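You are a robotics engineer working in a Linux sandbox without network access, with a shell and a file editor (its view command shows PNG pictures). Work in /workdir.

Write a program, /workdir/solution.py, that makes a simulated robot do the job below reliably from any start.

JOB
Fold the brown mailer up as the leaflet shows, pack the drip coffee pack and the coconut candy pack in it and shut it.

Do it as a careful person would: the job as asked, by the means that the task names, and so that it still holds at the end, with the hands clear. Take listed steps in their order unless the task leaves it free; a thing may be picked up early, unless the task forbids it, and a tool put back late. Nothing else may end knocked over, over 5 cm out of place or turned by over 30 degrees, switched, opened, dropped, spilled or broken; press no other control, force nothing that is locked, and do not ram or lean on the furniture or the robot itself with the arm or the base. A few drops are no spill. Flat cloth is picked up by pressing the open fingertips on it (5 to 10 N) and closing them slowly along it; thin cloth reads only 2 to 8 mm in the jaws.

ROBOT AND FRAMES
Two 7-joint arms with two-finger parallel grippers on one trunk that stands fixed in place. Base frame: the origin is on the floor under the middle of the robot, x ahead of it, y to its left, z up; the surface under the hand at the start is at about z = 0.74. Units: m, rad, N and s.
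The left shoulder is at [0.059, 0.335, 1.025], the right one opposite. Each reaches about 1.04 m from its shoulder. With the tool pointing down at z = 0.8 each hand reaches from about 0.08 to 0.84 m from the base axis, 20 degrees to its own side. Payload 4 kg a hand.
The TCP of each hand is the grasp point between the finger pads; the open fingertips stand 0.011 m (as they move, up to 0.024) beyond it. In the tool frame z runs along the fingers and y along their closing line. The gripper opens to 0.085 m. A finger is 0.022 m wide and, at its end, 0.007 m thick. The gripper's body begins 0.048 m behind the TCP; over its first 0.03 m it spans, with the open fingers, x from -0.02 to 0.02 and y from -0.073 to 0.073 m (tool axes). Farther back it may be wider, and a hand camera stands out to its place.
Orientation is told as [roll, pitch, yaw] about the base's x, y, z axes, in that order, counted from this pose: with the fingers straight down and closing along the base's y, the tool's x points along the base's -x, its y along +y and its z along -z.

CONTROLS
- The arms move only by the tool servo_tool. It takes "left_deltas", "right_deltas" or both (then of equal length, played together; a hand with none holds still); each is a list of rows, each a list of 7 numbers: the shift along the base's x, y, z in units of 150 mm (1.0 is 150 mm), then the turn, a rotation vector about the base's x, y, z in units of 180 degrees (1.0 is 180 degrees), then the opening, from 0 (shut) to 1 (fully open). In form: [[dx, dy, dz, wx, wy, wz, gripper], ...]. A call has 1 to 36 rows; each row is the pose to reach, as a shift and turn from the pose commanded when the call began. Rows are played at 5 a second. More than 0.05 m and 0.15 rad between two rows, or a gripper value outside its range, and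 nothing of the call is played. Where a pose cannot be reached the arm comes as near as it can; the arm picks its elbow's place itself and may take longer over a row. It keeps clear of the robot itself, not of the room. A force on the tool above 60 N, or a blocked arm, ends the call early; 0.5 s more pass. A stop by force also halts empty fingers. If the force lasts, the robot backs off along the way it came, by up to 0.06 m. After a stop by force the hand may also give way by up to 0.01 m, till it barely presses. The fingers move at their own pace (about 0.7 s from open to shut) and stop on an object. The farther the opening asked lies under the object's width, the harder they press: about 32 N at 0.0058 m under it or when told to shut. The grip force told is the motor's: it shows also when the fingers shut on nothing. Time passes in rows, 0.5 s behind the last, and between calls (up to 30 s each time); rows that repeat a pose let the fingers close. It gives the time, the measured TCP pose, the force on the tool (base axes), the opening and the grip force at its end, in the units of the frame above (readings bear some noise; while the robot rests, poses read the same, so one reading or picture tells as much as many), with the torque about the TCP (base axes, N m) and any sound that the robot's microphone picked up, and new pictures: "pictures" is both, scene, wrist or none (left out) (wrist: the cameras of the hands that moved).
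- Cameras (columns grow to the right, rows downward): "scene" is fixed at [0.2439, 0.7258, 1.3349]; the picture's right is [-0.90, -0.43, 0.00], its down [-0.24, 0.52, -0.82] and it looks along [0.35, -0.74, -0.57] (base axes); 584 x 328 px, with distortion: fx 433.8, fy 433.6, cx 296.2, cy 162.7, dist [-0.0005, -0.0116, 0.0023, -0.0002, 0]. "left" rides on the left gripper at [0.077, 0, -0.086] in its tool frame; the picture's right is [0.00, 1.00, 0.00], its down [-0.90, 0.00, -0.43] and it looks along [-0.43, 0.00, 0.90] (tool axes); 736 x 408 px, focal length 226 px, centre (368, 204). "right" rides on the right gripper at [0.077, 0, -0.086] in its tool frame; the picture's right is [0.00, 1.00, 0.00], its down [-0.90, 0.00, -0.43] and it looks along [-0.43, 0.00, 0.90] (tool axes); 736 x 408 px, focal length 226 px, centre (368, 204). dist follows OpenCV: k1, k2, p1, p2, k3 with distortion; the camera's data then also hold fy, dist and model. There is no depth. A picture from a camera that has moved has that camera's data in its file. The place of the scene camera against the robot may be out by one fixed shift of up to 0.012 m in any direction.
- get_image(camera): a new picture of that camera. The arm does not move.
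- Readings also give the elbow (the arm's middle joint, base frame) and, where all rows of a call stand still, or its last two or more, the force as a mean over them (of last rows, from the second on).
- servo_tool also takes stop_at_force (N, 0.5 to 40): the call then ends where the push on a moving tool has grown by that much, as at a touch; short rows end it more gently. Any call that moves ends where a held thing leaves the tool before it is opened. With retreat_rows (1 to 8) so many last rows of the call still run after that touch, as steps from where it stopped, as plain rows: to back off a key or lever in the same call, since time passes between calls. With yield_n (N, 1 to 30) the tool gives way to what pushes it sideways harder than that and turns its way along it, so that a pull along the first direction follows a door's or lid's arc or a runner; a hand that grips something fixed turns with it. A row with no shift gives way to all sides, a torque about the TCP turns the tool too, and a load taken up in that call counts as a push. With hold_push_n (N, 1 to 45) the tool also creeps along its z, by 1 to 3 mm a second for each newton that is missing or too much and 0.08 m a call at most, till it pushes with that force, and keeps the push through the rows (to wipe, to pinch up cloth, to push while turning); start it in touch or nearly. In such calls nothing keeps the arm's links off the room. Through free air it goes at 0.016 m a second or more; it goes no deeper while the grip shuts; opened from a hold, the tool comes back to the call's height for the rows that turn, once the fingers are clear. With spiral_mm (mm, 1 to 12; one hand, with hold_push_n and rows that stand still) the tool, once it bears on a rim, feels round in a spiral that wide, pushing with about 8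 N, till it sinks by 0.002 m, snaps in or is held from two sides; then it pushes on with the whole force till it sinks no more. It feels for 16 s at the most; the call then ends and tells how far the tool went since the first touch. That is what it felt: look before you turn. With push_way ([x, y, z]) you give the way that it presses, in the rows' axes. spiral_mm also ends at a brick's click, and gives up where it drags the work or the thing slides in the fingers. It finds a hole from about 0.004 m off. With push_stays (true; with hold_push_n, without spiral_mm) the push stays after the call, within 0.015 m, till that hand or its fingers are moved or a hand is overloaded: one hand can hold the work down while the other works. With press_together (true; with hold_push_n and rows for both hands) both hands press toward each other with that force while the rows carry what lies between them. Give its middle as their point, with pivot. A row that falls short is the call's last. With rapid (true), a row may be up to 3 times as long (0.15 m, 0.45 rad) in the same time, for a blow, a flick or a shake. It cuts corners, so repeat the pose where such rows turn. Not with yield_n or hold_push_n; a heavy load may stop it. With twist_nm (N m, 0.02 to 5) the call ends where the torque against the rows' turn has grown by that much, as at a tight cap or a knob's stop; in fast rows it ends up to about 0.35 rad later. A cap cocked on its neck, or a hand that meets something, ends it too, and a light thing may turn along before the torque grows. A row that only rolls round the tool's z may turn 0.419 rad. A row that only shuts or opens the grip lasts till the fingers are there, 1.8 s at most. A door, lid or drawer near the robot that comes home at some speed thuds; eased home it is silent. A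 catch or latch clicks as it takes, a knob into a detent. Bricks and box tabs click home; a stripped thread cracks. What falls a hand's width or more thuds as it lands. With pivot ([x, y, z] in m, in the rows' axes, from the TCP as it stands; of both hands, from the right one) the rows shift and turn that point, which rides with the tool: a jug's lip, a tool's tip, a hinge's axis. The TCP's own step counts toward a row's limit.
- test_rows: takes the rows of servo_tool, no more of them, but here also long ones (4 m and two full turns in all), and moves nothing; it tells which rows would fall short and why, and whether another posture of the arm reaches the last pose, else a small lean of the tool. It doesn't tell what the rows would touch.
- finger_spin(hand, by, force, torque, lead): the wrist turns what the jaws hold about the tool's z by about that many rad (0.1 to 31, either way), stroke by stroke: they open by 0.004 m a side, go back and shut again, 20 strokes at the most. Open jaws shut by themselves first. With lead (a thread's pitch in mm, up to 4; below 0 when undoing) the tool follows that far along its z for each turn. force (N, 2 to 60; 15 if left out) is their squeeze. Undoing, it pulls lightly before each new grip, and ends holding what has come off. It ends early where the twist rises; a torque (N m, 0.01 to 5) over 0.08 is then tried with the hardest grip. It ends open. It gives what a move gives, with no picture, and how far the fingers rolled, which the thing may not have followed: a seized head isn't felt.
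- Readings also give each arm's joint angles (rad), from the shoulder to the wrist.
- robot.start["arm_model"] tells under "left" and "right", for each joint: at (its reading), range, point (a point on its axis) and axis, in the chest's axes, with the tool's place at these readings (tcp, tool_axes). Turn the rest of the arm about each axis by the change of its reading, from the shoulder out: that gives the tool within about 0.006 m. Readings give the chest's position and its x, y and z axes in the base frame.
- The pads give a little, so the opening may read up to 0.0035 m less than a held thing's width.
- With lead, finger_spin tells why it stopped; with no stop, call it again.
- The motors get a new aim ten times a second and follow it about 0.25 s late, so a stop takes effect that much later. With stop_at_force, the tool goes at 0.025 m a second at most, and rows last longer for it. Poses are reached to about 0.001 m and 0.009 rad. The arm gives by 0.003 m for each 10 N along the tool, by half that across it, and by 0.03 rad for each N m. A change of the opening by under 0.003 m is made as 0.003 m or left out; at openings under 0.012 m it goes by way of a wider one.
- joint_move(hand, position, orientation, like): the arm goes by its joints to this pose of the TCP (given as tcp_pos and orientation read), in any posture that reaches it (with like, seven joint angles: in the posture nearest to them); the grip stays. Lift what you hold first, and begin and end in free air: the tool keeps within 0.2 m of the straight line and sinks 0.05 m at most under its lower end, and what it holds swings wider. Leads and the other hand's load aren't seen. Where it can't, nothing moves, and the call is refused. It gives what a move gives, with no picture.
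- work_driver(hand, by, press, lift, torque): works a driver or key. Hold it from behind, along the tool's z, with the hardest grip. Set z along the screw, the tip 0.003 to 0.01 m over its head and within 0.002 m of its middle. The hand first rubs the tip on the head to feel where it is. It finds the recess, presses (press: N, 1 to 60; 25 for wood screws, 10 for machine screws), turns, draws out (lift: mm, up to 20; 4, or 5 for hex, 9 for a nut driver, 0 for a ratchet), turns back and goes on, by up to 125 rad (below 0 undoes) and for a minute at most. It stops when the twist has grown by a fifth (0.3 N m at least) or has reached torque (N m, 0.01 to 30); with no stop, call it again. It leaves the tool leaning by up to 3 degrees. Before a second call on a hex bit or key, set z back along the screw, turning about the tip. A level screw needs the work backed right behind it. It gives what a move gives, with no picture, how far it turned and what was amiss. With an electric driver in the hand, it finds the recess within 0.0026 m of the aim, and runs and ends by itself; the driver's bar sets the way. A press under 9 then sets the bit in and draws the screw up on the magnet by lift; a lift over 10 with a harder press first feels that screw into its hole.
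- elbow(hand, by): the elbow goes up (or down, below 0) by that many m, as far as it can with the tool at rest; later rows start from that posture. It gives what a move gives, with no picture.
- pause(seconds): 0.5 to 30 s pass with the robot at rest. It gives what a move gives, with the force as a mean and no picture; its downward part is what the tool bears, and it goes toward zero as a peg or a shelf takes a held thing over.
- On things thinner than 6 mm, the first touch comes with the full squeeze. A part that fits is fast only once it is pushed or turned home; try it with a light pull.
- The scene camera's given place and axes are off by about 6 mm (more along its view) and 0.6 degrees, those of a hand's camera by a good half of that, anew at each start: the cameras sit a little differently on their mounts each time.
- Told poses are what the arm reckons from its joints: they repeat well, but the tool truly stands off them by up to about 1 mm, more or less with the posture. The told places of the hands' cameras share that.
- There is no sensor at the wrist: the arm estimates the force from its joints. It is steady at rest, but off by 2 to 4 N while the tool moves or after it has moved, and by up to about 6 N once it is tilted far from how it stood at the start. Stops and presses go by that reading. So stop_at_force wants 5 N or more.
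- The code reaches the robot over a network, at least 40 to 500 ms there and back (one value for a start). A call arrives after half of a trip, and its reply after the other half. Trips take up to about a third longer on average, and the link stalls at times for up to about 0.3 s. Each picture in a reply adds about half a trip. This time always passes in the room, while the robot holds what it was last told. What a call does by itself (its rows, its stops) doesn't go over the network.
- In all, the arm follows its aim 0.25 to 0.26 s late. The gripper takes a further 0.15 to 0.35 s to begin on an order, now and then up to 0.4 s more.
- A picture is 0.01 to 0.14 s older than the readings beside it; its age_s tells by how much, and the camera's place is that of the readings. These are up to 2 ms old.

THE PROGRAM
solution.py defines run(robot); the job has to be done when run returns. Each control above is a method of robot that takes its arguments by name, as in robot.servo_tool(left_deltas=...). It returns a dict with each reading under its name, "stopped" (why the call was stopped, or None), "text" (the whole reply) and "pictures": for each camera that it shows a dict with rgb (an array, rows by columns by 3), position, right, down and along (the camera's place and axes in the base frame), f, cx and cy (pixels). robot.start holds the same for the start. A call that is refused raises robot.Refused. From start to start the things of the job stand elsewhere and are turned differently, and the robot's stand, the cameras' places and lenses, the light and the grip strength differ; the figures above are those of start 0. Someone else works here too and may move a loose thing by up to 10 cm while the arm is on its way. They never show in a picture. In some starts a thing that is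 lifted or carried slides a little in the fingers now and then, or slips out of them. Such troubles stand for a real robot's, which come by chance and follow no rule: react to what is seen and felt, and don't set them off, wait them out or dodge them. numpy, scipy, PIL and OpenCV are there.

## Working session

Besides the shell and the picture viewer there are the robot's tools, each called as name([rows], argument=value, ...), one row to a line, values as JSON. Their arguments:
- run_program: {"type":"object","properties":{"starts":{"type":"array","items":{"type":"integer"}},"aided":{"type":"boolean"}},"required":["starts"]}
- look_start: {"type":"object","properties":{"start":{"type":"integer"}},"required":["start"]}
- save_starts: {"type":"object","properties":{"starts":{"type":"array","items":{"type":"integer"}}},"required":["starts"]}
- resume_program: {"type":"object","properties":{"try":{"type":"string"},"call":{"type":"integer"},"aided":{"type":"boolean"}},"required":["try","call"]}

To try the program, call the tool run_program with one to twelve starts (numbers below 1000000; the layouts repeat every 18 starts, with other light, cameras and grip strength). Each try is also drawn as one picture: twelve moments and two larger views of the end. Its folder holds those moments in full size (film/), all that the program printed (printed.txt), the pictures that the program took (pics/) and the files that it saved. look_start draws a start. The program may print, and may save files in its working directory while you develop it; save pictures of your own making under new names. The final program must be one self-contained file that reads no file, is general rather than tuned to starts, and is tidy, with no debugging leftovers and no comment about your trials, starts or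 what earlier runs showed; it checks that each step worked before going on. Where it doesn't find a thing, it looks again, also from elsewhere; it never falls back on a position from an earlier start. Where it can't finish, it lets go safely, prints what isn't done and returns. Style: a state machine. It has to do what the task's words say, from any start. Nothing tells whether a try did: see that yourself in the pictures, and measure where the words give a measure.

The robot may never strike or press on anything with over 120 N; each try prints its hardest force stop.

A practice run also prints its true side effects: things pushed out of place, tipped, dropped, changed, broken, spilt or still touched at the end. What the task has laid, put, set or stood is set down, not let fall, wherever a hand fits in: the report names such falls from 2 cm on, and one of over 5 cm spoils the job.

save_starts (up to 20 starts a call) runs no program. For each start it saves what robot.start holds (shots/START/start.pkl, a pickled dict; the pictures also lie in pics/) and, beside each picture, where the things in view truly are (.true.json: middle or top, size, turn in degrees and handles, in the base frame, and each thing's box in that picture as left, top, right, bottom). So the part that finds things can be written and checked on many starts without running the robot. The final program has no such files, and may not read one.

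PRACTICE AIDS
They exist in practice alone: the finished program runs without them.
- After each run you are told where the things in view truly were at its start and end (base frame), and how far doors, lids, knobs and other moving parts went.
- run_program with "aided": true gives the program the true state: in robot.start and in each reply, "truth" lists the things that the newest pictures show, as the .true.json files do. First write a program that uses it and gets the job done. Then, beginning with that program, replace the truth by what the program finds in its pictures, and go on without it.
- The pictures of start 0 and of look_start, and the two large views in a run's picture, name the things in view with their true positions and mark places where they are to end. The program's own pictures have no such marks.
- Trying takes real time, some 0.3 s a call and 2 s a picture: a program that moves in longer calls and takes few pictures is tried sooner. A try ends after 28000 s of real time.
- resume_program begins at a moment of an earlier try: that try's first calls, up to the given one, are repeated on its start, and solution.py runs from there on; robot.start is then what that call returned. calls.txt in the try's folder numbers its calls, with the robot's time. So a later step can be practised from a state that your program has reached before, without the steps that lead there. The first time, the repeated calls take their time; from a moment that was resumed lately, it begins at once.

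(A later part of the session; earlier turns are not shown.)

```bash
cd /workdir && ls && cat build.sh && wc -l src/*.py
```

```text
build.sh
dry.py
e1.py
e2.py
e3.py
ed.py
kin.py
lg.sh
lib0.py
mkres.py
mont.py
o1.py
o2.py
o3.py
o4.py
off.py
ortho.py
pics
runs
saved.py
shots
solution.py
src
src_v1
src_v2
start0
t1.py
t2.py
t3.py
truth.py
v
v.png
vt.py
#!/bin/bash
cd /workdir
if [ "$1" = final ]; then cat src/[a-d]_*.py > solution.py; else cat src/[a-d]_*.py src/dev.py "$@" > solution.py; fi
python3 -c "import ast;ast.parse(open('solution.py').read())"
  270 src/a_motion.py
  130 src/b_model.py
  356 src/b_vision.py
  217 src/c_clear.py
  318 src/c_fold.py
  149 src/c_shut.py
  202 src/d_job.py
  129 src/dev.py
 1771 total
```

```bash
cd /workdir && cat src/a_motion.py src/b_model.py
```

```text
"""Folds the brown mailer, packs the drip coffee and the coconut candy in it and shuts it.

Lengths are in metres and angles in degrees. The parts, in order: moving the arms, models of the
mailer and the packs, finding them with the hands' cameras, the handling steps, and the state machine.
"""
from collections import Counter

import numpy as np
import cv2
from scipy.spatial.transform import Rotation

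DEG = np.pi / 180
EX, EY, UP = np.eye(3)
TOOL_DOWN = np.diag([-1.0, 1.0, -1.0])
NOSE = 0.024          # shut fingertips beyond the TCP
STROKE = 0.085        # widest opening
PAD_WIDTH = 0.022
PAD_THICK = 0.007
TABLE = 0.74          # height of the table's top


class Trouble(Exception):
    """A step did not come off."""


def vec(*a):
    return np.array(a, float)


def unit(v):
    return v / np.linalg.norm(v)


def turn(axis, degrees):
    return Rotation.from_rotvec(np.asarray(axis, float) * degrees * DEG).as_matrix()


def wrap(degrees):
    return (degrees + 180) % 360 - 180


def sin(degrees):
    return np.sin(degrees * DEG)


def cos(degrees):
    return np.cos(degrees * DEG)


def tool_axes(lean, yaw):
    """Tool axes for a wrist that leans toward lean[:2] (degrees) and a roll of yaw."""
    return turn([-lean[1], lean[0], 0], 1) @ turn(UP, yaw) @ TOOL_DOWN


def lean_and_yaw(axes):
    back = -axes[:, 2]
    flat = np.hypot(back[0], back[1])
    lean = back[:2] * np.arctan2(flat, back[2]) / DEG / max(flat, 1e-9)
    rest = turn([-lean[1], lean[0], 0], -1) @ axes @ TOOL_DOWN
    return lean, np.arctan2(rest[1, 0], rest[0, 0]) / DEG


def tip_reach(opening):
    """How far the fingertips stand beyond the TCP at this opening."""
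    return np.sqrt(0.0575 ** 2 - (opening / 2 - 0.0056) ** 2) - 0.033


def tip_corners(opening, fingers=(-1, 1)):
    """Corners of the fingertips in the tool frame, from the nose."""
    outline = ((0, 0), (PAD_THICK, 0), (0.013, -0.006))
    return np.array([[x * PAD_WIDTH / 2, finger * (opening / 2 + y), tip_reach(opening) - NOSE + z]
                     for x in (-1, 1) for finger in fingers for y, z in outline])


class Pose:
    """Where the nose (the middle of the shut fingertips) is, the tool's axes and the opening."""

    def __init__(self, nose, axes, opening):
        self.nose, self.axes, self.opening = np.array(nose, float), axes, opening

    @property
    def tcp(self):
        return self.nose - NOSE * self.axes[:, 2]

    def moved(self, shift):
        return Pose(self.nose + shift, self.axes, self.opening)

    def opened(self, opening):
        return Pose(self.nose, self.axes, opening)


def facing(camera, lean=(0, 0, 0)):
    """Tool axes with the camera on that side and the wrist leaning that way (degrees)."""
    return tool_axes(lean, np.arctan2(-camera[1], -camera[0]) / DEG)


def touching(point, way, axes, opening, fingers=(-1, 1)):
    """Pose in which the fingertips, coming along way, just touch point."""
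    corners = tip_corners(opening, fingers) @ axes.T
    reach = corners @ way
    share = np.exp((reach - reach.max()) / 0.0015)
    contact = share @ corners / share.sum()
    return Pose(point - contact - way * (reach.max() - contact @ way), axes, opening)


class Hand:
    """One arm: its commanded pose, and the cutting of ways into rows."""

    def __init__(self, name, reading):
        self.name = name
        self.side = 1 if name == "left" else -1
        self.shoulder = vec(0.059, 0.335 * self.side, 0)
        self.carries = None
        self.read(reading)
        self.pose = self.measured
        rough = self.side * (2.6 - self.joints[6]) / DEG
        self.yaw = rough + wrap(lean_and_yaw(self.pose.axes)[1] - rough)

    def read(self, reading):
        get = lambda key: np.array(reading[f"{self.name}_{key}"], float)
        axes = Rotation.from_euler("xyz", get("orientation")).as_matrix() @ TOOL_DOWN
        self.measured = Pose(get("tcp_pos") + NOSE * axes[:, 2], axes, min(float(get("opening")), STROKE))
        self.force, self.squeeze, self.joints = get("wrist_force"), get("grasp_force"), get("joint angles")

    def yaw_of(self, axes):
        """The roll, counted so that the last joint never has to pass its end."""
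        return self.side * ((self.side * lean_and_yaw(axes)[1] + 40) % 360 - 40)

    def wrung(self, axes):
        """How far these axes roll the last joint from the middle of its range."""
        return abs(self.yaw_of(axes) - 180 * self.side)

    def homeward(self, point):
        """The level step from point to under the shoulder."""
        return (self.shoulder - point) * (1, 1, 0)

    def adopt(self, share=1.0):
        """Take the measured pose for the commanded one."""
        old, new = self.pose, self.measured
        twist = Rotation.from_matrix(new.axes @ old.axes.T).as_rotvec()
        self.pose = Pose(old.nose + share * (new.nose - old.nose), turn(twist, share / DEG) @ old.axes, old.opening)
        self.yaw += wrap(lean_and_yaw(self.pose.axes)[1] - self.yaw)

    def rows(self, goals, step=0.035, spin=7.5):
        """Poses, one a row, that lead through the goals."""
        rows, pose, yaw = [], self.pose, self.yaw
        for goal in goals:
            lean0, lean1 = lean_and_yaw(pose.axes)[0], lean_and_yaw(goal.axes)[0]
            same = np.allclose(goal.axes, pose.axes, atol=0.02)
            yaw1 = yaw + wrap(lean_and_yaw(goal.axes)[1] - yaw) if same else self.yaw_of(goal.axes)
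            between = lambda t: tool_axes(lean0 + t * (lean1 - lean0), yaw + t * (yaw1 - yaw))
            swing = 100 / DEG * max(Rotation.from_matrix(between(t + 0.01) @ between(t).T).magnitude() for t in (0, 0.5, 0.99))
            count = int(np.ceil(max(np.linalg.norm(goal.nose - pose.nose) / step, swing / spin, 1) - 1e-6))
            for t in np.arange(1, count + 1) / count:
                rows.append(Pose(pose.nose + t * (goal.nose - pose.nose), between(t), goal.opening))
            pose, yaw = goal, yaw1
        return rows

    def deltas(self, rows):
        start = self.pose
        return [[*map(float, (row.tcp - start.tcp) / 0.15),
                 *map(float, Rotation.from_matrix(row.axes @ start.axes.T).as_rotvec() / np.pi),
                 float(np.clip(row.opening / STROKE, 0, 1))] for row in rows]

    def gaps(self, rows):
        """How far the hand truly is from each row."""
        here = self.measured
        return np.array([np.linalg.norm(row.nose - here.nose) + 0.1 * np.linalg.norm(row.axes - here.axes)
                         for row in rows])

    def advance(self, rows):
        for row in rows:
            self.yaw += wrap(lean_and_yaw(row.axes)[1] - self.yaw)
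        self.pose = rows[-1]


class Arms:
    """Both arms. All motion goes through here."""

    def __init__(self, robot):
        self.robot = robot
        self.heard = ""
        self.hands = self.left, self.right = Hand("left", robot.start), Hand("right", robot.start)

    def on(self, side):
        return self.left if side > 0 else self.right

    def other(self, hand):
        return self.on(-hand.side)

    def call(self, control, **arguments):
        try:
            reply = getattr(self.robot, control)(**arguments)
        except self.robot.Refused as refusal:
            raise Trouble(str(refusal))
        self.heard += reply.get("heard") or ""
        return reply

    def act(self, control, **arguments):
        reply = self.call(control, **arguments)
        for hand in self.hands:
            hand.read(reply)
        return reply

    def play(self, plan, loaded=False, **options):
        """Play rows for one or both hands. True if a touch that was asked for ended them.

        Later rows count from where a hand truly stands, unless it is loaded: then it only gives under its push.
        """
        length = max(map(len, plan.values()))
        plan = {hand: rows + rows[-1:] * (length - len(rows)) for hand, rows in plan.items()}
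        first = 0
        while first < length:
            count = int(np.ceil((length - first) / np.ceil((length - first) / 36)))
            part = {hand: rows[first:first + count] for hand, rows in plan.items()}
            reply = self.act("servo_tool", **{f"{hand.name}_deltas": hand.deltas(rows) for hand, rows in part.items()}, **options)
            short = any(hand.gaps(rows)[-1] > 0.02 for hand, rows in part.items())
            stopped = reply["stopped"] or next((key for key in reply if "out of reach" in key and short), "")
            if stopped:
                count = 1 + np.argmin(sum(hand.gaps(rows) for hand, rows in part.items()))
            for hand, rows in part.items():
                hand.advance(rows[:count])
                if stopped or "hold_push_n" in options:
                    hand.adopt()
                elif not loaded:
                    hand.adopt(1.0 if np.linalg.norm(hand.measured.nose - hand.pose.nose) > 0.0015 else 0.4)
            first += count
            if "as was asked" in stopped:
                return True
            if "left the tool" in stopped:
                # Card that both fingers merely touched counts as held, so parting from it is no loss.
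                for hand in plan:
                    if hand.carries:
                        pack, hand.carries = hand.carries, None
                        raise Trouble(f"the {pack.name} slipped out of the fingers")
            elif stopped:
                raise Trouble(stopped)
        return False

    def go(self, hand, *goals, step=0.035, spin=7.5, **options):
        return self.play({hand: hand.rows(goals, step, spin)}, **options)

    def go_both(self, ways, step=0.035, **options):
        return self.play({hand: hand.rows(goals, step) for hand, goals in ways.items()}, **options)

    def stay(self, seconds):
        self.act("pause", seconds=seconds)

    def creep(self, hand, *goals):
        """Go slowly where nothing should be in the way, and stop if something is."""
        if self.go(hand, *goals, step=0.005, stop_at_force=8):
            raise Trouble(f"the {hand.name} hand met something on its way")

    def feel(self, hand, way, distance, force=5):
        """Move along way until the hand touches something."""
        return self.go(hand, hand.pose.moved(way * distance), step=0.0015, stop_at_force=force)

    def back_off(self):
        """Set down what is carried, let go and draw both hands clear; the one that pins the mailer goes last."""
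        for hand in sorted(self.hands, key=lambda hand: hand.force[2]):
            hand.adopt()
            if hand.carries:
                self.feel(hand, -UP, hand.pose.nose[2] - TABLE + 0.01)
                hand.carries.laid, hand.carries = True, None
            free = hand.pose.opened(min(hand.measured.opening + (0.005 if hand.squeeze > 3 else 0), STROKE))
            if free.nose[2] < TABLE + 0.24:
                back = free.moved(-0.1 * free.axes[:, 2])
                home = hand.homeward(back.nose)
                high = back.moved(UP * (TABLE + 0.28 - back.nose[2]) + unit(home) * max(np.linalg.norm(home) - 0.54, 0))
                self.go(hand, free, free, free, back, high, step=0.015)


CARD = 0.003          # thickness of the card
SIDES = {1: "left", -1: "right"}


class Frame:
    """A place on the table. For the mailer: the middle of its floor, u toward the lid, v to the left of u."""

    def __init__(self, x, y, heading):
        self.origin, self.heading = vec(x, y, TABLE), heading
        self.u, self.v = vec(cos(heading), sin(heading), 0), vec(-sin(heading), cos(heading), 0)

    def at(self, u, v, w=0.0):
        return self.origin + u * self.u + v * self.v + w * UP

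    def place(self, points):
        return self.origin + points @ np.array([self.u, self.v, UP])

    def local(self, points):
        return (points - self.origin) @ np.column_stack([self.u, self.v, UP])


def dotted(corners, pitch):
    """Points all round a polygon."""
    corners = np.array(corners, float)
    runs = []
    for start, end in zip(corners, np.roll(corners, -1, axis=0)):
        count = int(np.ceil(np.linalg.norm(end - start) / pitch))
        runs.append(start + np.outer(np.arange(count) / count, end - start))
    return np.vstack(runs)


def mailer_panels():
    """The cut of the blank. For each panel: its parent, the way out over its hinge, how far out that is, its corners."""
    across = lambda half: half + [(u, -v) for u, v in half[::-1]]
    along = lambda half: half + [(-u, v) for u, v in half[::-1]]
    panels = {
        "floor": (None, EX, 0, across([(-0.0615, 0.098), (0.0615, 0.098)])),
        "front wall": ("floor", -EX, 0.0615, across([(-0.0615, 0.095), (-0.1245, 0.095), (-0.1245, 0.011), (-0.115, 0.005)])),
        "back wall": ("floor", EX, 0.0615, across([(0.0615, 0.095), (0.1245, 0.095)])),
        "lid": ("back wall", EX, 0.1245, across([(0.1245, 0.087), (0.244, 0.087)])),
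        "tuck": ("lid", EX, 0.244, across([(0.244, 0.084), (0.285, 0.084), (0.2956, 0.0796), (0.3, 0.069)]))}
    ear = [(0.066, 0.095), (0.066, 0.15), (0.069, 0.153), (0.107, 0.153), (0.12, 0.13), (0.1225, 0.095)]
    wing = [(0.128, 0.087), (0.131, 0.102), (0.14, 0.116), (0.155, 0.129), (0.178, 0.142), (0.219, 0.142), (0.238, 0.087)]
    inner = [(0.0585, 0.168), (0.056, 0.2305), (0.044, 0.2305), (0.042, 0.233), (0.021, 0.233), (0.019, 0.2305)]
    for side, name in SIDES.items():
        for part, parent, hinge, corners in (
                ("outer wall", "floor", 0.098, along([(0.063, 0.098), (0.063, 0.161)])),
                ("wall top", f"{name} outer wall", 0.161, along([(0.0585, 0.161), (0.0585, 0.168)])),
                ("inner wall", f"{name} wall top", 0.168, along(inner)),
                ("front ear", "front wall", 0.095, [(-u, v) for u, v in ear]),
                ("back ear", "back wall", 0.095, ear),
                ("wing", "lid", 0.087, wing)):
            panels[f"{name} {part}"] = (parent, side * EY, hinge, [(u, side * v) for u, v in corners])
    return panels


class Thing:
    """Something on the table, made of flat faces. Its state holds its place and the angles of its hinges."""

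    def __init__(self, name, colour, faces):
        self.name, self.colour = name, colour
        self.state = {"x": 0.0, "y": 0.0, "heading": 0.0}
        ends = np.cumsum([len(face) for face in faces.values()])
        self.dots = np.vstack(list(faces.values()))
        self.faces = {key: np.arange(end - len(face), end) for (key, face), end in zip(faces.items(), ends)}
        self.next = np.concatenate([np.roll(face, -1) for face in self.faces.values()])
        self.last = np.concatenate([np.roll(face, 1) for face in self.faces.values()])

    @property
    def frame(self):
        return Frame(self.state["x"], self.state["y"], self.state["heading"])

    def move_to(self, frame):
        self.state.update(x=frame.origin[0], y=frame.origin[1], heading=frame.heading)

    def outline(self):
        """The dots round all faces, and for each the step from the middle of the sheet to its surface."""
        return self.frame.place(self.dots), np.zeros_like(self.dots)


class Pack(Thing):
    """One of the two packs; its u runs along its length."""

    grain = 0.007

    def __init__(self, name, colour, length, width, height):
        ring = vec((1, 1), (-1, 1), (-1, -1), (1, -1)) * (length / 2, width / 2)
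        faces = {"top": dotted([(*corner, height) for corner in ring], 0.004)}
        for index, (one, other) in enumerate(zip(ring, np.roll(ring, 1, axis=0))):
            faces[index] = dotted([(*one, 0), (*other, 0), (*other, height), (*one, height)], 0.004)
        super().__init__(name, colour, faces)
        self.length, self.width, self.height = length, width, height
        self.laid = True      # false from when it is lifted until it is set down


class Mailer(Thing):
    """The mailer at any stage of folding. A hinge's angle is 0 where it lies flat."""

    grain = 0.012
    height = CARD

    def __init__(self):
        self.panels = mailer_panels()
        faces = {name: dotted([(u, v, CARD / 2) for u, v in panel[3]], 0.006) for name, panel in self.panels.items()}
        super().__init__("brown mailer", "card", faces)
        self.state.update(dict.fromkeys(self.panels, 0.0))
        self.loose = list(self.panels)[1:]

    def lock(self, side):
        """With its tabs in, a side wall stands fast and holds the front and the back square."""
        fast = {"front wall": 88, "back wall": 88}
        fast.update({f"{SIDES[side]} {part}": angle for part, angle in (
            ("outer wall", 90), ("wall top", 81), ("inner wall", 99), ("front ear", 90), ("back ear", 90))})
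        self.state.update(fast)
        self.loose = [hinge for hinge in self.loose if hinge not in fast]

    def outline(self):
        frame = self.frame
        placed = {None: (np.column_stack([frame.u, frame.v, UP]), frame.origin)}
        dots, skin = np.empty_like(self.dots), np.empty_like(self.dots)
        for name, (parent, way, distance, _) in self.panels.items():
            hinge = way * distance + UP * CARD / 2
            base, origin = placed[parent]
            axes = base @ turn((way[1], -way[0], 0), self.state[name])
            placed[name] = axes, origin + (base - axes) @ hinge
            dots[self.faces[name]] = self.dots[self.faces[name]] @ axes.T + placed[name][1]
            skin[self.faces[name]] = axes[:, 2] * CARD / 2
        return dots, skin
```

```bash
cd /workdir && cat src/b_vision.py
```

```text
PLACE = {"x": 0.02, "y": 0.02, "heading": 6}      # how far a fit may expect to shift a thing
MOUNT = vec(0.003, 0.003, 0.003, 0.3, 0.3, 0.3)   # how far a hand's camera may sit off its told place and axes
CELL = 0.006
GRID = np.stack(np.meshgrid(np.arange(0.2, 1.1, CELL), np.arange(-0.66, 0.66, CELL), [TABLE], indexing="ij"), -1)[:, :, 0]
MIDDLE = GRID[(np.abs(GRID[..., 0] - 0.64) < 0.14) & (np.abs(GRID[..., 1]) < 0.55)]      # sure to be on the table
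DIM = 3.9             # log of the brightness under which colour tells little


def ramp(values, low, high):
    return np.clip((values - low) / (high - low), 0, 1)


def closed(mask, size):
    return cv2.morphologyEx(np.asarray(mask, np.float32), cv2.MORPH_CLOSE, np.ones((size, size), np.uint8))


class Camera:
    """A hand's camera: how it sits on its mount, and the hues in which it has shown the table."""

    def __init__(self):
        self.mount = np.zeros(6)
        self.hues = []

    def balanced(self, bands, samples):
        """A picture's red, blue and light, counted from the table's. That is the greenest of the samples by and large."""
        samples = samples[:, samples[2] > DIM]
        if samples.shape[1] > 200:
            self.hues.append(np.median(samples[:2, np.abs(samples[0] - np.quantile(samples[0], 0.15)) < 0.05], axis=1))
        hue = np.median(self.hues or [(-0.2, -0.15)], axis=0).astype(np.float32)
        red, blue, light = bands[0] - hue[0], bands[1] - hue[1], bands[2]
        bare = (np.abs(red) < 0.05) & (np.abs(blue) < 0.05) & (light > DIM)
        return red, blue, light - (np.median(light[bare]) if bare.sum() > 1500 else 4.85)


class View:
    """One picture, its pixels sorted by how their colour differs from the table's."""

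    def __init__(self, picture, camera):
        self.picture, self.mount = picture, camera.mount
        rgb = cv2.GaussianBlur(np.asarray(picture["rgb"], np.float32), (0, 0), 0.9)
        red, green, blue = np.log(rgb + 4).transpose(2, 0, 1)
        bands = red - green, blue - green, np.ascontiguousarray(green)
        red, blue, light = camera.balanced(bands, np.array([self.read(band, self.project(MIDDLE)) for band in bands]))
        lit = ramp(light, -1.7, -1.3)
        table = ramp(np.abs(red), 0.26, 0.08) * ramp(blue, -0.3, -0.2) * ramp(blue, 0.16, 0.1) * ramp(light, -1.1, -0.8)
        reddish = ramp(red + blue, 0.3, 0.42) * ramp(red, 0.3, 0.38)
        card = ramp(red, 0.2, 0.3) * ramp(red - blue, 0.3, 0.42) * (1 - reddish) * lit
        printed = ramp(cv2.morphologyEx(light, cv2.MORPH_TOPHAT, np.ones((7, 7), np.uint8)), 0.1, 0.3)
        self.masks = {"red": red, "table": table, "card": card, "print": printed,
                      "room": np.minimum(table + reddish * lit, 1),
                      "bare": table * ramp(light, 0.4, 0.25) * (1 - closed(printed, 15)),     # glare gives a pack the table's hue
                      "brown": ramp(red, 0.2, 0.3) * closed(ramp(light, -0.15, -0.4) * ramp(red, 0.2, 0.3), 9),
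                      "green": closed(ramp(red, -0.08, -0.18) * ramp(blue, 0.15, 0.05), 9)}

    def hide_fingers(self, pose):
        """Blank out the hand's own fingers."""
        tip = tip_reach(pose.opening) - NOSE
        for finger in (-1, 1):
            corners = [(x, finger * (pose.opening / 2 + y), tip - z) for x in (-0.012, 0.012) for y in (0, 0.014) for z in (0, 0.06)]
            hull = cv2.convexHull(np.round(self.project(pose.nose + corners @ pose.axes.T)).astype(np.int32))
            for mask in self.masks.values():
                cv2.fillConvexPoly(mask, hull, 0)
        return self

    def camera(self):
        """The camera's place and its axes as rows, set right by what is known of its mount."""
        axes = np.array([self.picture[key] for key in ("right", "down", "along")], float)
        return self.picture["position"] + self.mount[:3] @ axes, turn(self.mount[3:], 1) @ axes

    def project(self, points):
        position, axes = self.camera()
        local = (points - position) @ axes.T
        plane = local[..., :2] / np.maximum(local[..., 2:], 0.01)
        return self.picture["f"] * plane + (self.picture["cx"] - 0.5, self.picture["cy"] - 0.5)

    @staticmethod
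    def read(mask, pixels):
        """The mask's values at these pixels; nothing outside the picture."""
        grid = np.clip(pixels, -9, 9999).astype(np.float32).reshape(len(pixels), -1, 2)
        return cv2.remap(mask, grid, None, cv2.INTER_LINEAR).reshape(pixels.shape[:-1])

    def contrast(self, thing):
        """Masks of the thing's colour and of what may lie behind it."""
        own = self.masks[thing.colour]
        return own, self.masks["room"] if thing.colour == "card" else self.masks["bare"] * (1 - own)

    def silhouette(self, thing):
        """The dots on the thing's silhouette: their numbers, their side of the sheet, their places and the way out in the picture."""
        dots, skin = thing.outline()
        pixels = self.project(dots)
        drawn = np.clip(pixels - np.maximum(pixels.min(axis=0), -400) + 8, -3000, 3000)
        cover = np.zeros(np.clip(drawn.max(axis=0)[::-1] + 8, 1, 1400).astype(int), np.float32)
        for face in thing.faces.values():
            cv2.fillPoly(cover, [np.round(drawn[face] * 8).astype(np.int32)], 1.0, shift=3)
        run = pixels[thing.next] - pixels[thing.last]
        out = run[:, ::-1] * (1, -1) / np.maximum(np.linalg.norm(run, axis=1, keepdims=True), 1e-6)
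        step = self.read(cover, drawn[:, None] + out[:, None] * vec(-5, -2.5, 2.5, 5)[:, None]) @ (1, 1, -1, -1)
        chosen = np.flatnonzero(np.abs(step) > 1.7)
        out = out[chosen] * np.sign(step[chosen, None])
        side = np.sign(np.sum((self.project(dots[chosen] + skin[chosen]) - pixels[chosen]) * out, axis=1))[:, None]
        return chosen, side, dots[chosen] + side * skin[chosen], out

    def votes(self, thing, margin, shifts=np.zeros((1, 3)), every=1):
        """For each shift of the thing: how many dots of its silhouette lie within margin of an edge, and how many plainly don't."""
        _, _, dots, out = self.silhouette(thing)
        if not len(dots):
            return np.zeros((2, len(shifts)))
        dots, out = dots[::every], out[::every] @ self.camera()[1][:2] * margin
        own, behind = self.contrast(thing)
        inner, outer = (self.project(dots + way * out + shifts[:, None]) for way in (-1, 1))
        agree = self.read(own, inner) * self.read(behind, outer)
        differ = np.maximum(self.read(behind, inner), self.read(own, outer))
        return np.array([agree.sum(1), differ.sum(1)])

    def overlap(self, thing):
        """The pixels of its own colour that the thing would cover, less those of the background."""
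        dots, skin = thing.outline()
        own, behind = self.contrast(thing)
        cover = np.zeros(own.shape, np.uint8)
        for surface in (dots - skin, dots + skin):
            pixels = np.round(np.clip(self.project(surface), -3000, 3000) * 8).astype(np.int32)
            for face in thing.faces.values():
                cv2.fillPoly(cover, [pixels[face]], 1, shift=3)
        return own[cover > 0].sum() - behind[cover > 0].sum()

    def edges(self, thing, reach):
        """The silhouette's dots that have an edge within reach (pixels), and where along their way out it lies."""
        chosen, side, dots, out = self.silhouette(thing)
        if not len(dots):
            return chosen, side, out, np.zeros(0)
        pixels = self.project(dots)
        line = pixels[:, None] + out[:, None] * np.arange(-reach - 4, reach + 5)[:, None]
        own, behind = (np.lib.stride_tricks.sliding_window_view(self.read(mask, line), 9, axis=1) for mask in self.contrast(thing))
        clean = own[..., :2].mean(2) * behind[..., 6:].mean(2)
        offset = 3.5 - behind[..., 1:8].sum(2)
        best = np.argmax(clean - 0.3 * np.abs(offset) - 0.01 * np.abs(np.arange(-reach, reach + 1)), axis=1)
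        pick = np.arange(len(dots)), best
        good = (clean[pick] > 0.6) & (np.abs(offset[pick]) < 1)
        return chosen[good], side[good], out[good], (np.sum(pixels * out, axis=1) + best - reach + offset[pick])[good]


def search(thing, views, area, headings):
    """Put the thing at the place in area (a mask on GRID) and at the heading that suit the pictures best."""
    stride = round(thing.grain / CELL)
    spots = GRID[::stride, ::stride]
    coloured = sum(view.read(view.masks[thing.colour], view.project(spots + UP * thing.height)) for view in views) > 0.7
    spots = spots[(closed(coloured, 9) > 0) & area[::stride, ::stride]]
    if not len(spots):
        return
    thing.move_to(Frame(*np.median(spots, axis=0)[:2], 0))
    shifts, scores = spots - thing.frame.origin, []
    for heading in headings:
        thing.state["heading"] = heading
        scores.append(vec(1, -1) @ sum(view.votes(thing, thing.grain, shifts, every=4) for view in views))
    turned, spot = np.unravel_index(np.argmax(scores), np.shape(scores))
    thing.move_to(Frame(*spots[spot, :2], headings[turned]))


def around(point, radius):
    return np.linalg.norm(GRID[..., :2] - point[:2], axis=2) < radius


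def footprint(thing, frames):
    """The cells of GRID that the thing covers in any of these places."""
    cells = np.zeros(GRID.shape[:2], np.uint8)
    for frame in frames:
        dots = np.round((frame.place(thing.dots) - GRID[0, 0])[:, 1::-1] / CELL).astype(np.int32)
        for face in thing.faces.values():
            cv2.fillPoly(cells, [dots[face]], 1)
    return cells > 0


def overlap(thing, views, **changes):
    """How well the thing would fill its colour in the pictures with these changes to its state."""
    state = dict(thing.state)
    thing.state.update(changes)
    score = sum(view.overlap(thing) for view in views)
    thing.state.update(state)
    return score


def scan(thing, views, hinge):
    """Set a hinge to another angle if that suits the pictures plainly better. True if it did."""
    believed = thing.state[hinge]
    scores = {angle: overlap(thing, views, **{hinge: angle}) - 150 - abs(angle - believed) for angle in range(-30, 121, 5)}
    scores[believed] = overlap(thing, views)
    thing.state[hinge] = max(scores, key=scores.get)
    return thing.state[hinge] != believed


def unmoved(thing, views):
    """Whether the thing fills its colour in the pictures better where it is believed to be than a little way off."""
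    rivals = [overlap(thing, views, **{key: thing.state[key] + way * step})
              for key, step in (("x", 0.02), ("y", 0.02), ("heading", 10)) for way in (1, -1)]
    return overlap(thing, views) > max(*rivals, 0)


def fit(thing, views, leeway, mounts=()):
    """Lay the thing's silhouette on the edges in the pictures, changing what leeway names and the cameras' mounts."""
    start = vec(*(thing.state[key] for key in leeway))
    scale = np.concatenate([list(leeway.values()), *[MOUNT] * len(mounts)])

    def take(change):
        values = change * scale
        thing.state.update(zip(leeway, start + values[:len(start)]))
        for mount, value in zip(mounts, values[len(start):].reshape(-1, 6)):
            mount[:] = value

    def misses(change):
        take(change)
        dots, skin = thing.outline()
        return np.concatenate([np.sum(view.project(dots[chosen] + side * skin[chosen]) * out, axis=1) - edge
                               for view, (chosen, side, out, edge) in zip(views, marks)])

    change = np.zeros(len(scale))
    for reach in (12, 8, 5, 3, 3):
        take(change)
        marks = [view.edges(thing, reach) for view in views]
        miss = misses(change)
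        slope = np.column_stack([misses(change + 0.01 * one) - miss for one in np.eye(len(scale))]) / 0.01
        step = np.zeros(len(scale))
        for _ in range(6):
            weight = 1 / (1 + ((miss + slope @ step) / (reach / 4)) ** 2)
            firmness = slope.T @ (weight[:, None] * slope) + np.eye(len(scale))
            step = -np.linalg.solve(firmness, slope.T @ (weight * miss) + change)
        change += step
    take(change)


def agreement(thing, views):
    """How many dots of the thing's silhouette the pictures bear out, and how many they go against."""
    return sum(view.votes(thing, 0.007) for view in views)[:, 0]


def borne_out(thing, views):
    agree, differ = agreement(thing, views)
    return agree > 60 and differ < 0.35 * agree


def label(view, box, height):
    """The uppermost pack in the box, by the print on its top at that height: its colour and its frame. None if there is none."""
    u, v = np.meshgrid(np.arange(-0.058, 0.058, 0.001), np.arange(-0.087, 0.087, 0.001))
    points = box.place(np.dstack([u, v, np.full_like(u, height)]))
    pixels = view.project(points)
    printed = closed(view.read(view.masks["print"], pixels) > 0.4, 5).astype(np.uint8)
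    outlines = cv2.findContours(printed, cv2.RETR_EXTERNAL, cv2.CHAIN_APPROX_SIMPLE)[0]
    hull = max(map(cv2.convexHull, outlines), key=cv2.contourArea, default=None)
    if hull is None or cv2.contourArea(hull) < 2000:
        return None
    patch = cv2.fillConvexPoly(np.zeros_like(printed), hull, 1) > 0
    corners = cv2.boxPoints(cv2.minAreaRect(points[patch][:, :2].astype(np.float32)))
    length = max(corners[1] - corners[0], corners[2] - corners[1], key=np.linalg.norm)
    colour = "green" if np.quantile(view.read(view.masks["red"], pixels)[patch], 0.25) < 0.1 else "brown"
    return colour, Frame(*corners.mean(axis=0), np.arctan2(length[1], length[0]) / DEG)


class Table:
    """What the pictures tell of the table: its near edge, and how far it is clear before the leaflet begins."""

    def __init__(self, views):
        seen = lambda key: np.max([view.read(view.masks[key], view.project(GRID)) for view in views], axis=0) > 0.6
        x, middle = GRID[:, 0, 0], np.abs(GRID[0, :, 1]) < 0.4
        self.edge = x[np.argmax(seen("table")[:, middle].mean(axis=1) > 0.25)]
        across = seen("table")[(x > self.edge) & (x < self.edge + 0.45)].mean(axis=0) > 0.25
        self.top = np.outer(x > self.edge, np.maximum.accumulate(across) & np.maximum.accumulate(across[::-1])[::-1])
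        known = (seen("table") | seen("card") | seen("brown") | seen("green")) & self.top
        self.clear = closed(known, 3) > 0
        blocked = ((~self.clear[:, middle]).sum(axis=1) > 3) & (x > self.edge + 0.3)
        self.far = x[np.argmax(blocked)] if blocked.any() else x[-1]


class Sight:
    """What the hands' cameras have found: the table, the mailer and the packs."""

    SHIFTS = (vec(0, 0, 0), vec(0.07, 0, 0.04), vec(-0.07, 0, 0.06))

    def __init__(self, arms):
        self.arms, self.hands = arms, arms.hands
        self.cameras = {hand: Camera() for hand in self.hands}
        self.mailer = Mailer()
        self.packs = [Pack("coconut candy pack", "green", 0.1, 0.05, 0.018),
                      Pack("drip coffee pack", "brown", 0.115, 0.052, 0.019)]
        self.table = None

    def take(self, *hands):
        pictures = {hand: self.arms.call("get_image", camera=hand.name)["pictures"][hand.name] for hand in hands}
        return [View(picture, self.cameras[hand]).hide_fingers(hand.measured) for hand, picture in pictures.items()]

    def look_in(self, middle):
        """Pictures of middle from high on both sides."""
        self.arms.go_both({hand: [Pose(middle + 0.19 * hand.side * EY + 0.29 * UP, facing(hand.side * EY, 25 * hand.side * EY), 0)]
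                           for hand in self.hands})
        return self.take(*self.hands)

    def look_round(self, shift):
        """Pictures of the whole table: first outward, then inward."""
        middle = vec(0.56, 0, TABLE) + shift
        self.arms.go_both({hand: [Pose(middle + 0.25 * hand.side * EY + 0.3 * UP, facing(-hand.side * EY), 0)] for hand in self.hands})
        return self.take(*self.hands) + self.look_in(middle)

    def survey(self):
        """Find everything while the blank lies flat, and learn from it how the cameras sit on the hands."""
        views = self.take(*self.hands)
        for shift in self.SHIFTS:
            views += self.look_round(shift)
            self.table = Table(views)
            search(self.mailer, views[-4:], self.table.top, range(0, 360, 6))
            fit(self.mailer, views, PLACE, [camera.mount for camera in self.cameras.values()])
            if all(borne_out(self.mailer, pair) for pair in (views[-4:-2], views[-2:])) and all(
                    self.spot_pack(pack, views[-4:], self.table.top) for pack in self.packs):
                return
            views = []
        raise Trouble("the mailer and the packs weren't all found")

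    def spot_pack(self, pack, views, area):
        believed = pack.frame
        search(pack, views, area, range(0, 180, 12))
        fit(pack, views, PLACE)
        found = borne_out(pack, views)
        if not found:
            pack.move_to(believed)
        return found

    def find_pack(self, pack):
        for shift in self.SHIFTS:
            if self.spot_pack(pack, self.look_round(shift), self.table.top):
                return
        raise Trouble(f"the {pack.name} is nowhere to be seen")

    def find_mailer(self, expected=None):
        """Find the mailer again. expected holds the hinges that are in doubt, with the angles that they should have."""
        mailer, expected = self.mailer, expected or {}
        believed = {**mailer.state, **expected}
        for shift, radius in zip(self.SHIFTS, (0.14, 0.25, 0.4)):
            mailer.state.update(believed)
            dots, _ = mailer.outline()
            views = self.look_in((dots.min(axis=0) + dots.max(axis=0)) / 2 * (1, 1, 0) + TABLE * UP + shift)
            for _ in range(3):
                search(mailer, views, around(vec(believed["x"], believed["y"]), radius), believed["heading"] + np.arange(-42, 43, 6))
                fit(mailer, views, PLACE)
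                if not any([scan(mailer, views, hinge) for hinge in expected]):
                    break
            fit(mailer, views, {**PLACE, **{hinge: 4 for hinge in mailer.loose if mailer.state[hinge]}})
            if borne_out(mailer, views) and unmoved(mailer, views):
                return views
        mailer.state.update(believed)
        raise Trouble("the mailer isn't to be seen in the shape it should have")

    def confirm(self, *hands):
        """A last look before a hand touches the mailer, which may have been moved meanwhile."""
        views = self.take(*hands)
        if not unmoved(self.mailer, views):
            raise Trouble("the mailer is no longer where it was")
        return views
```

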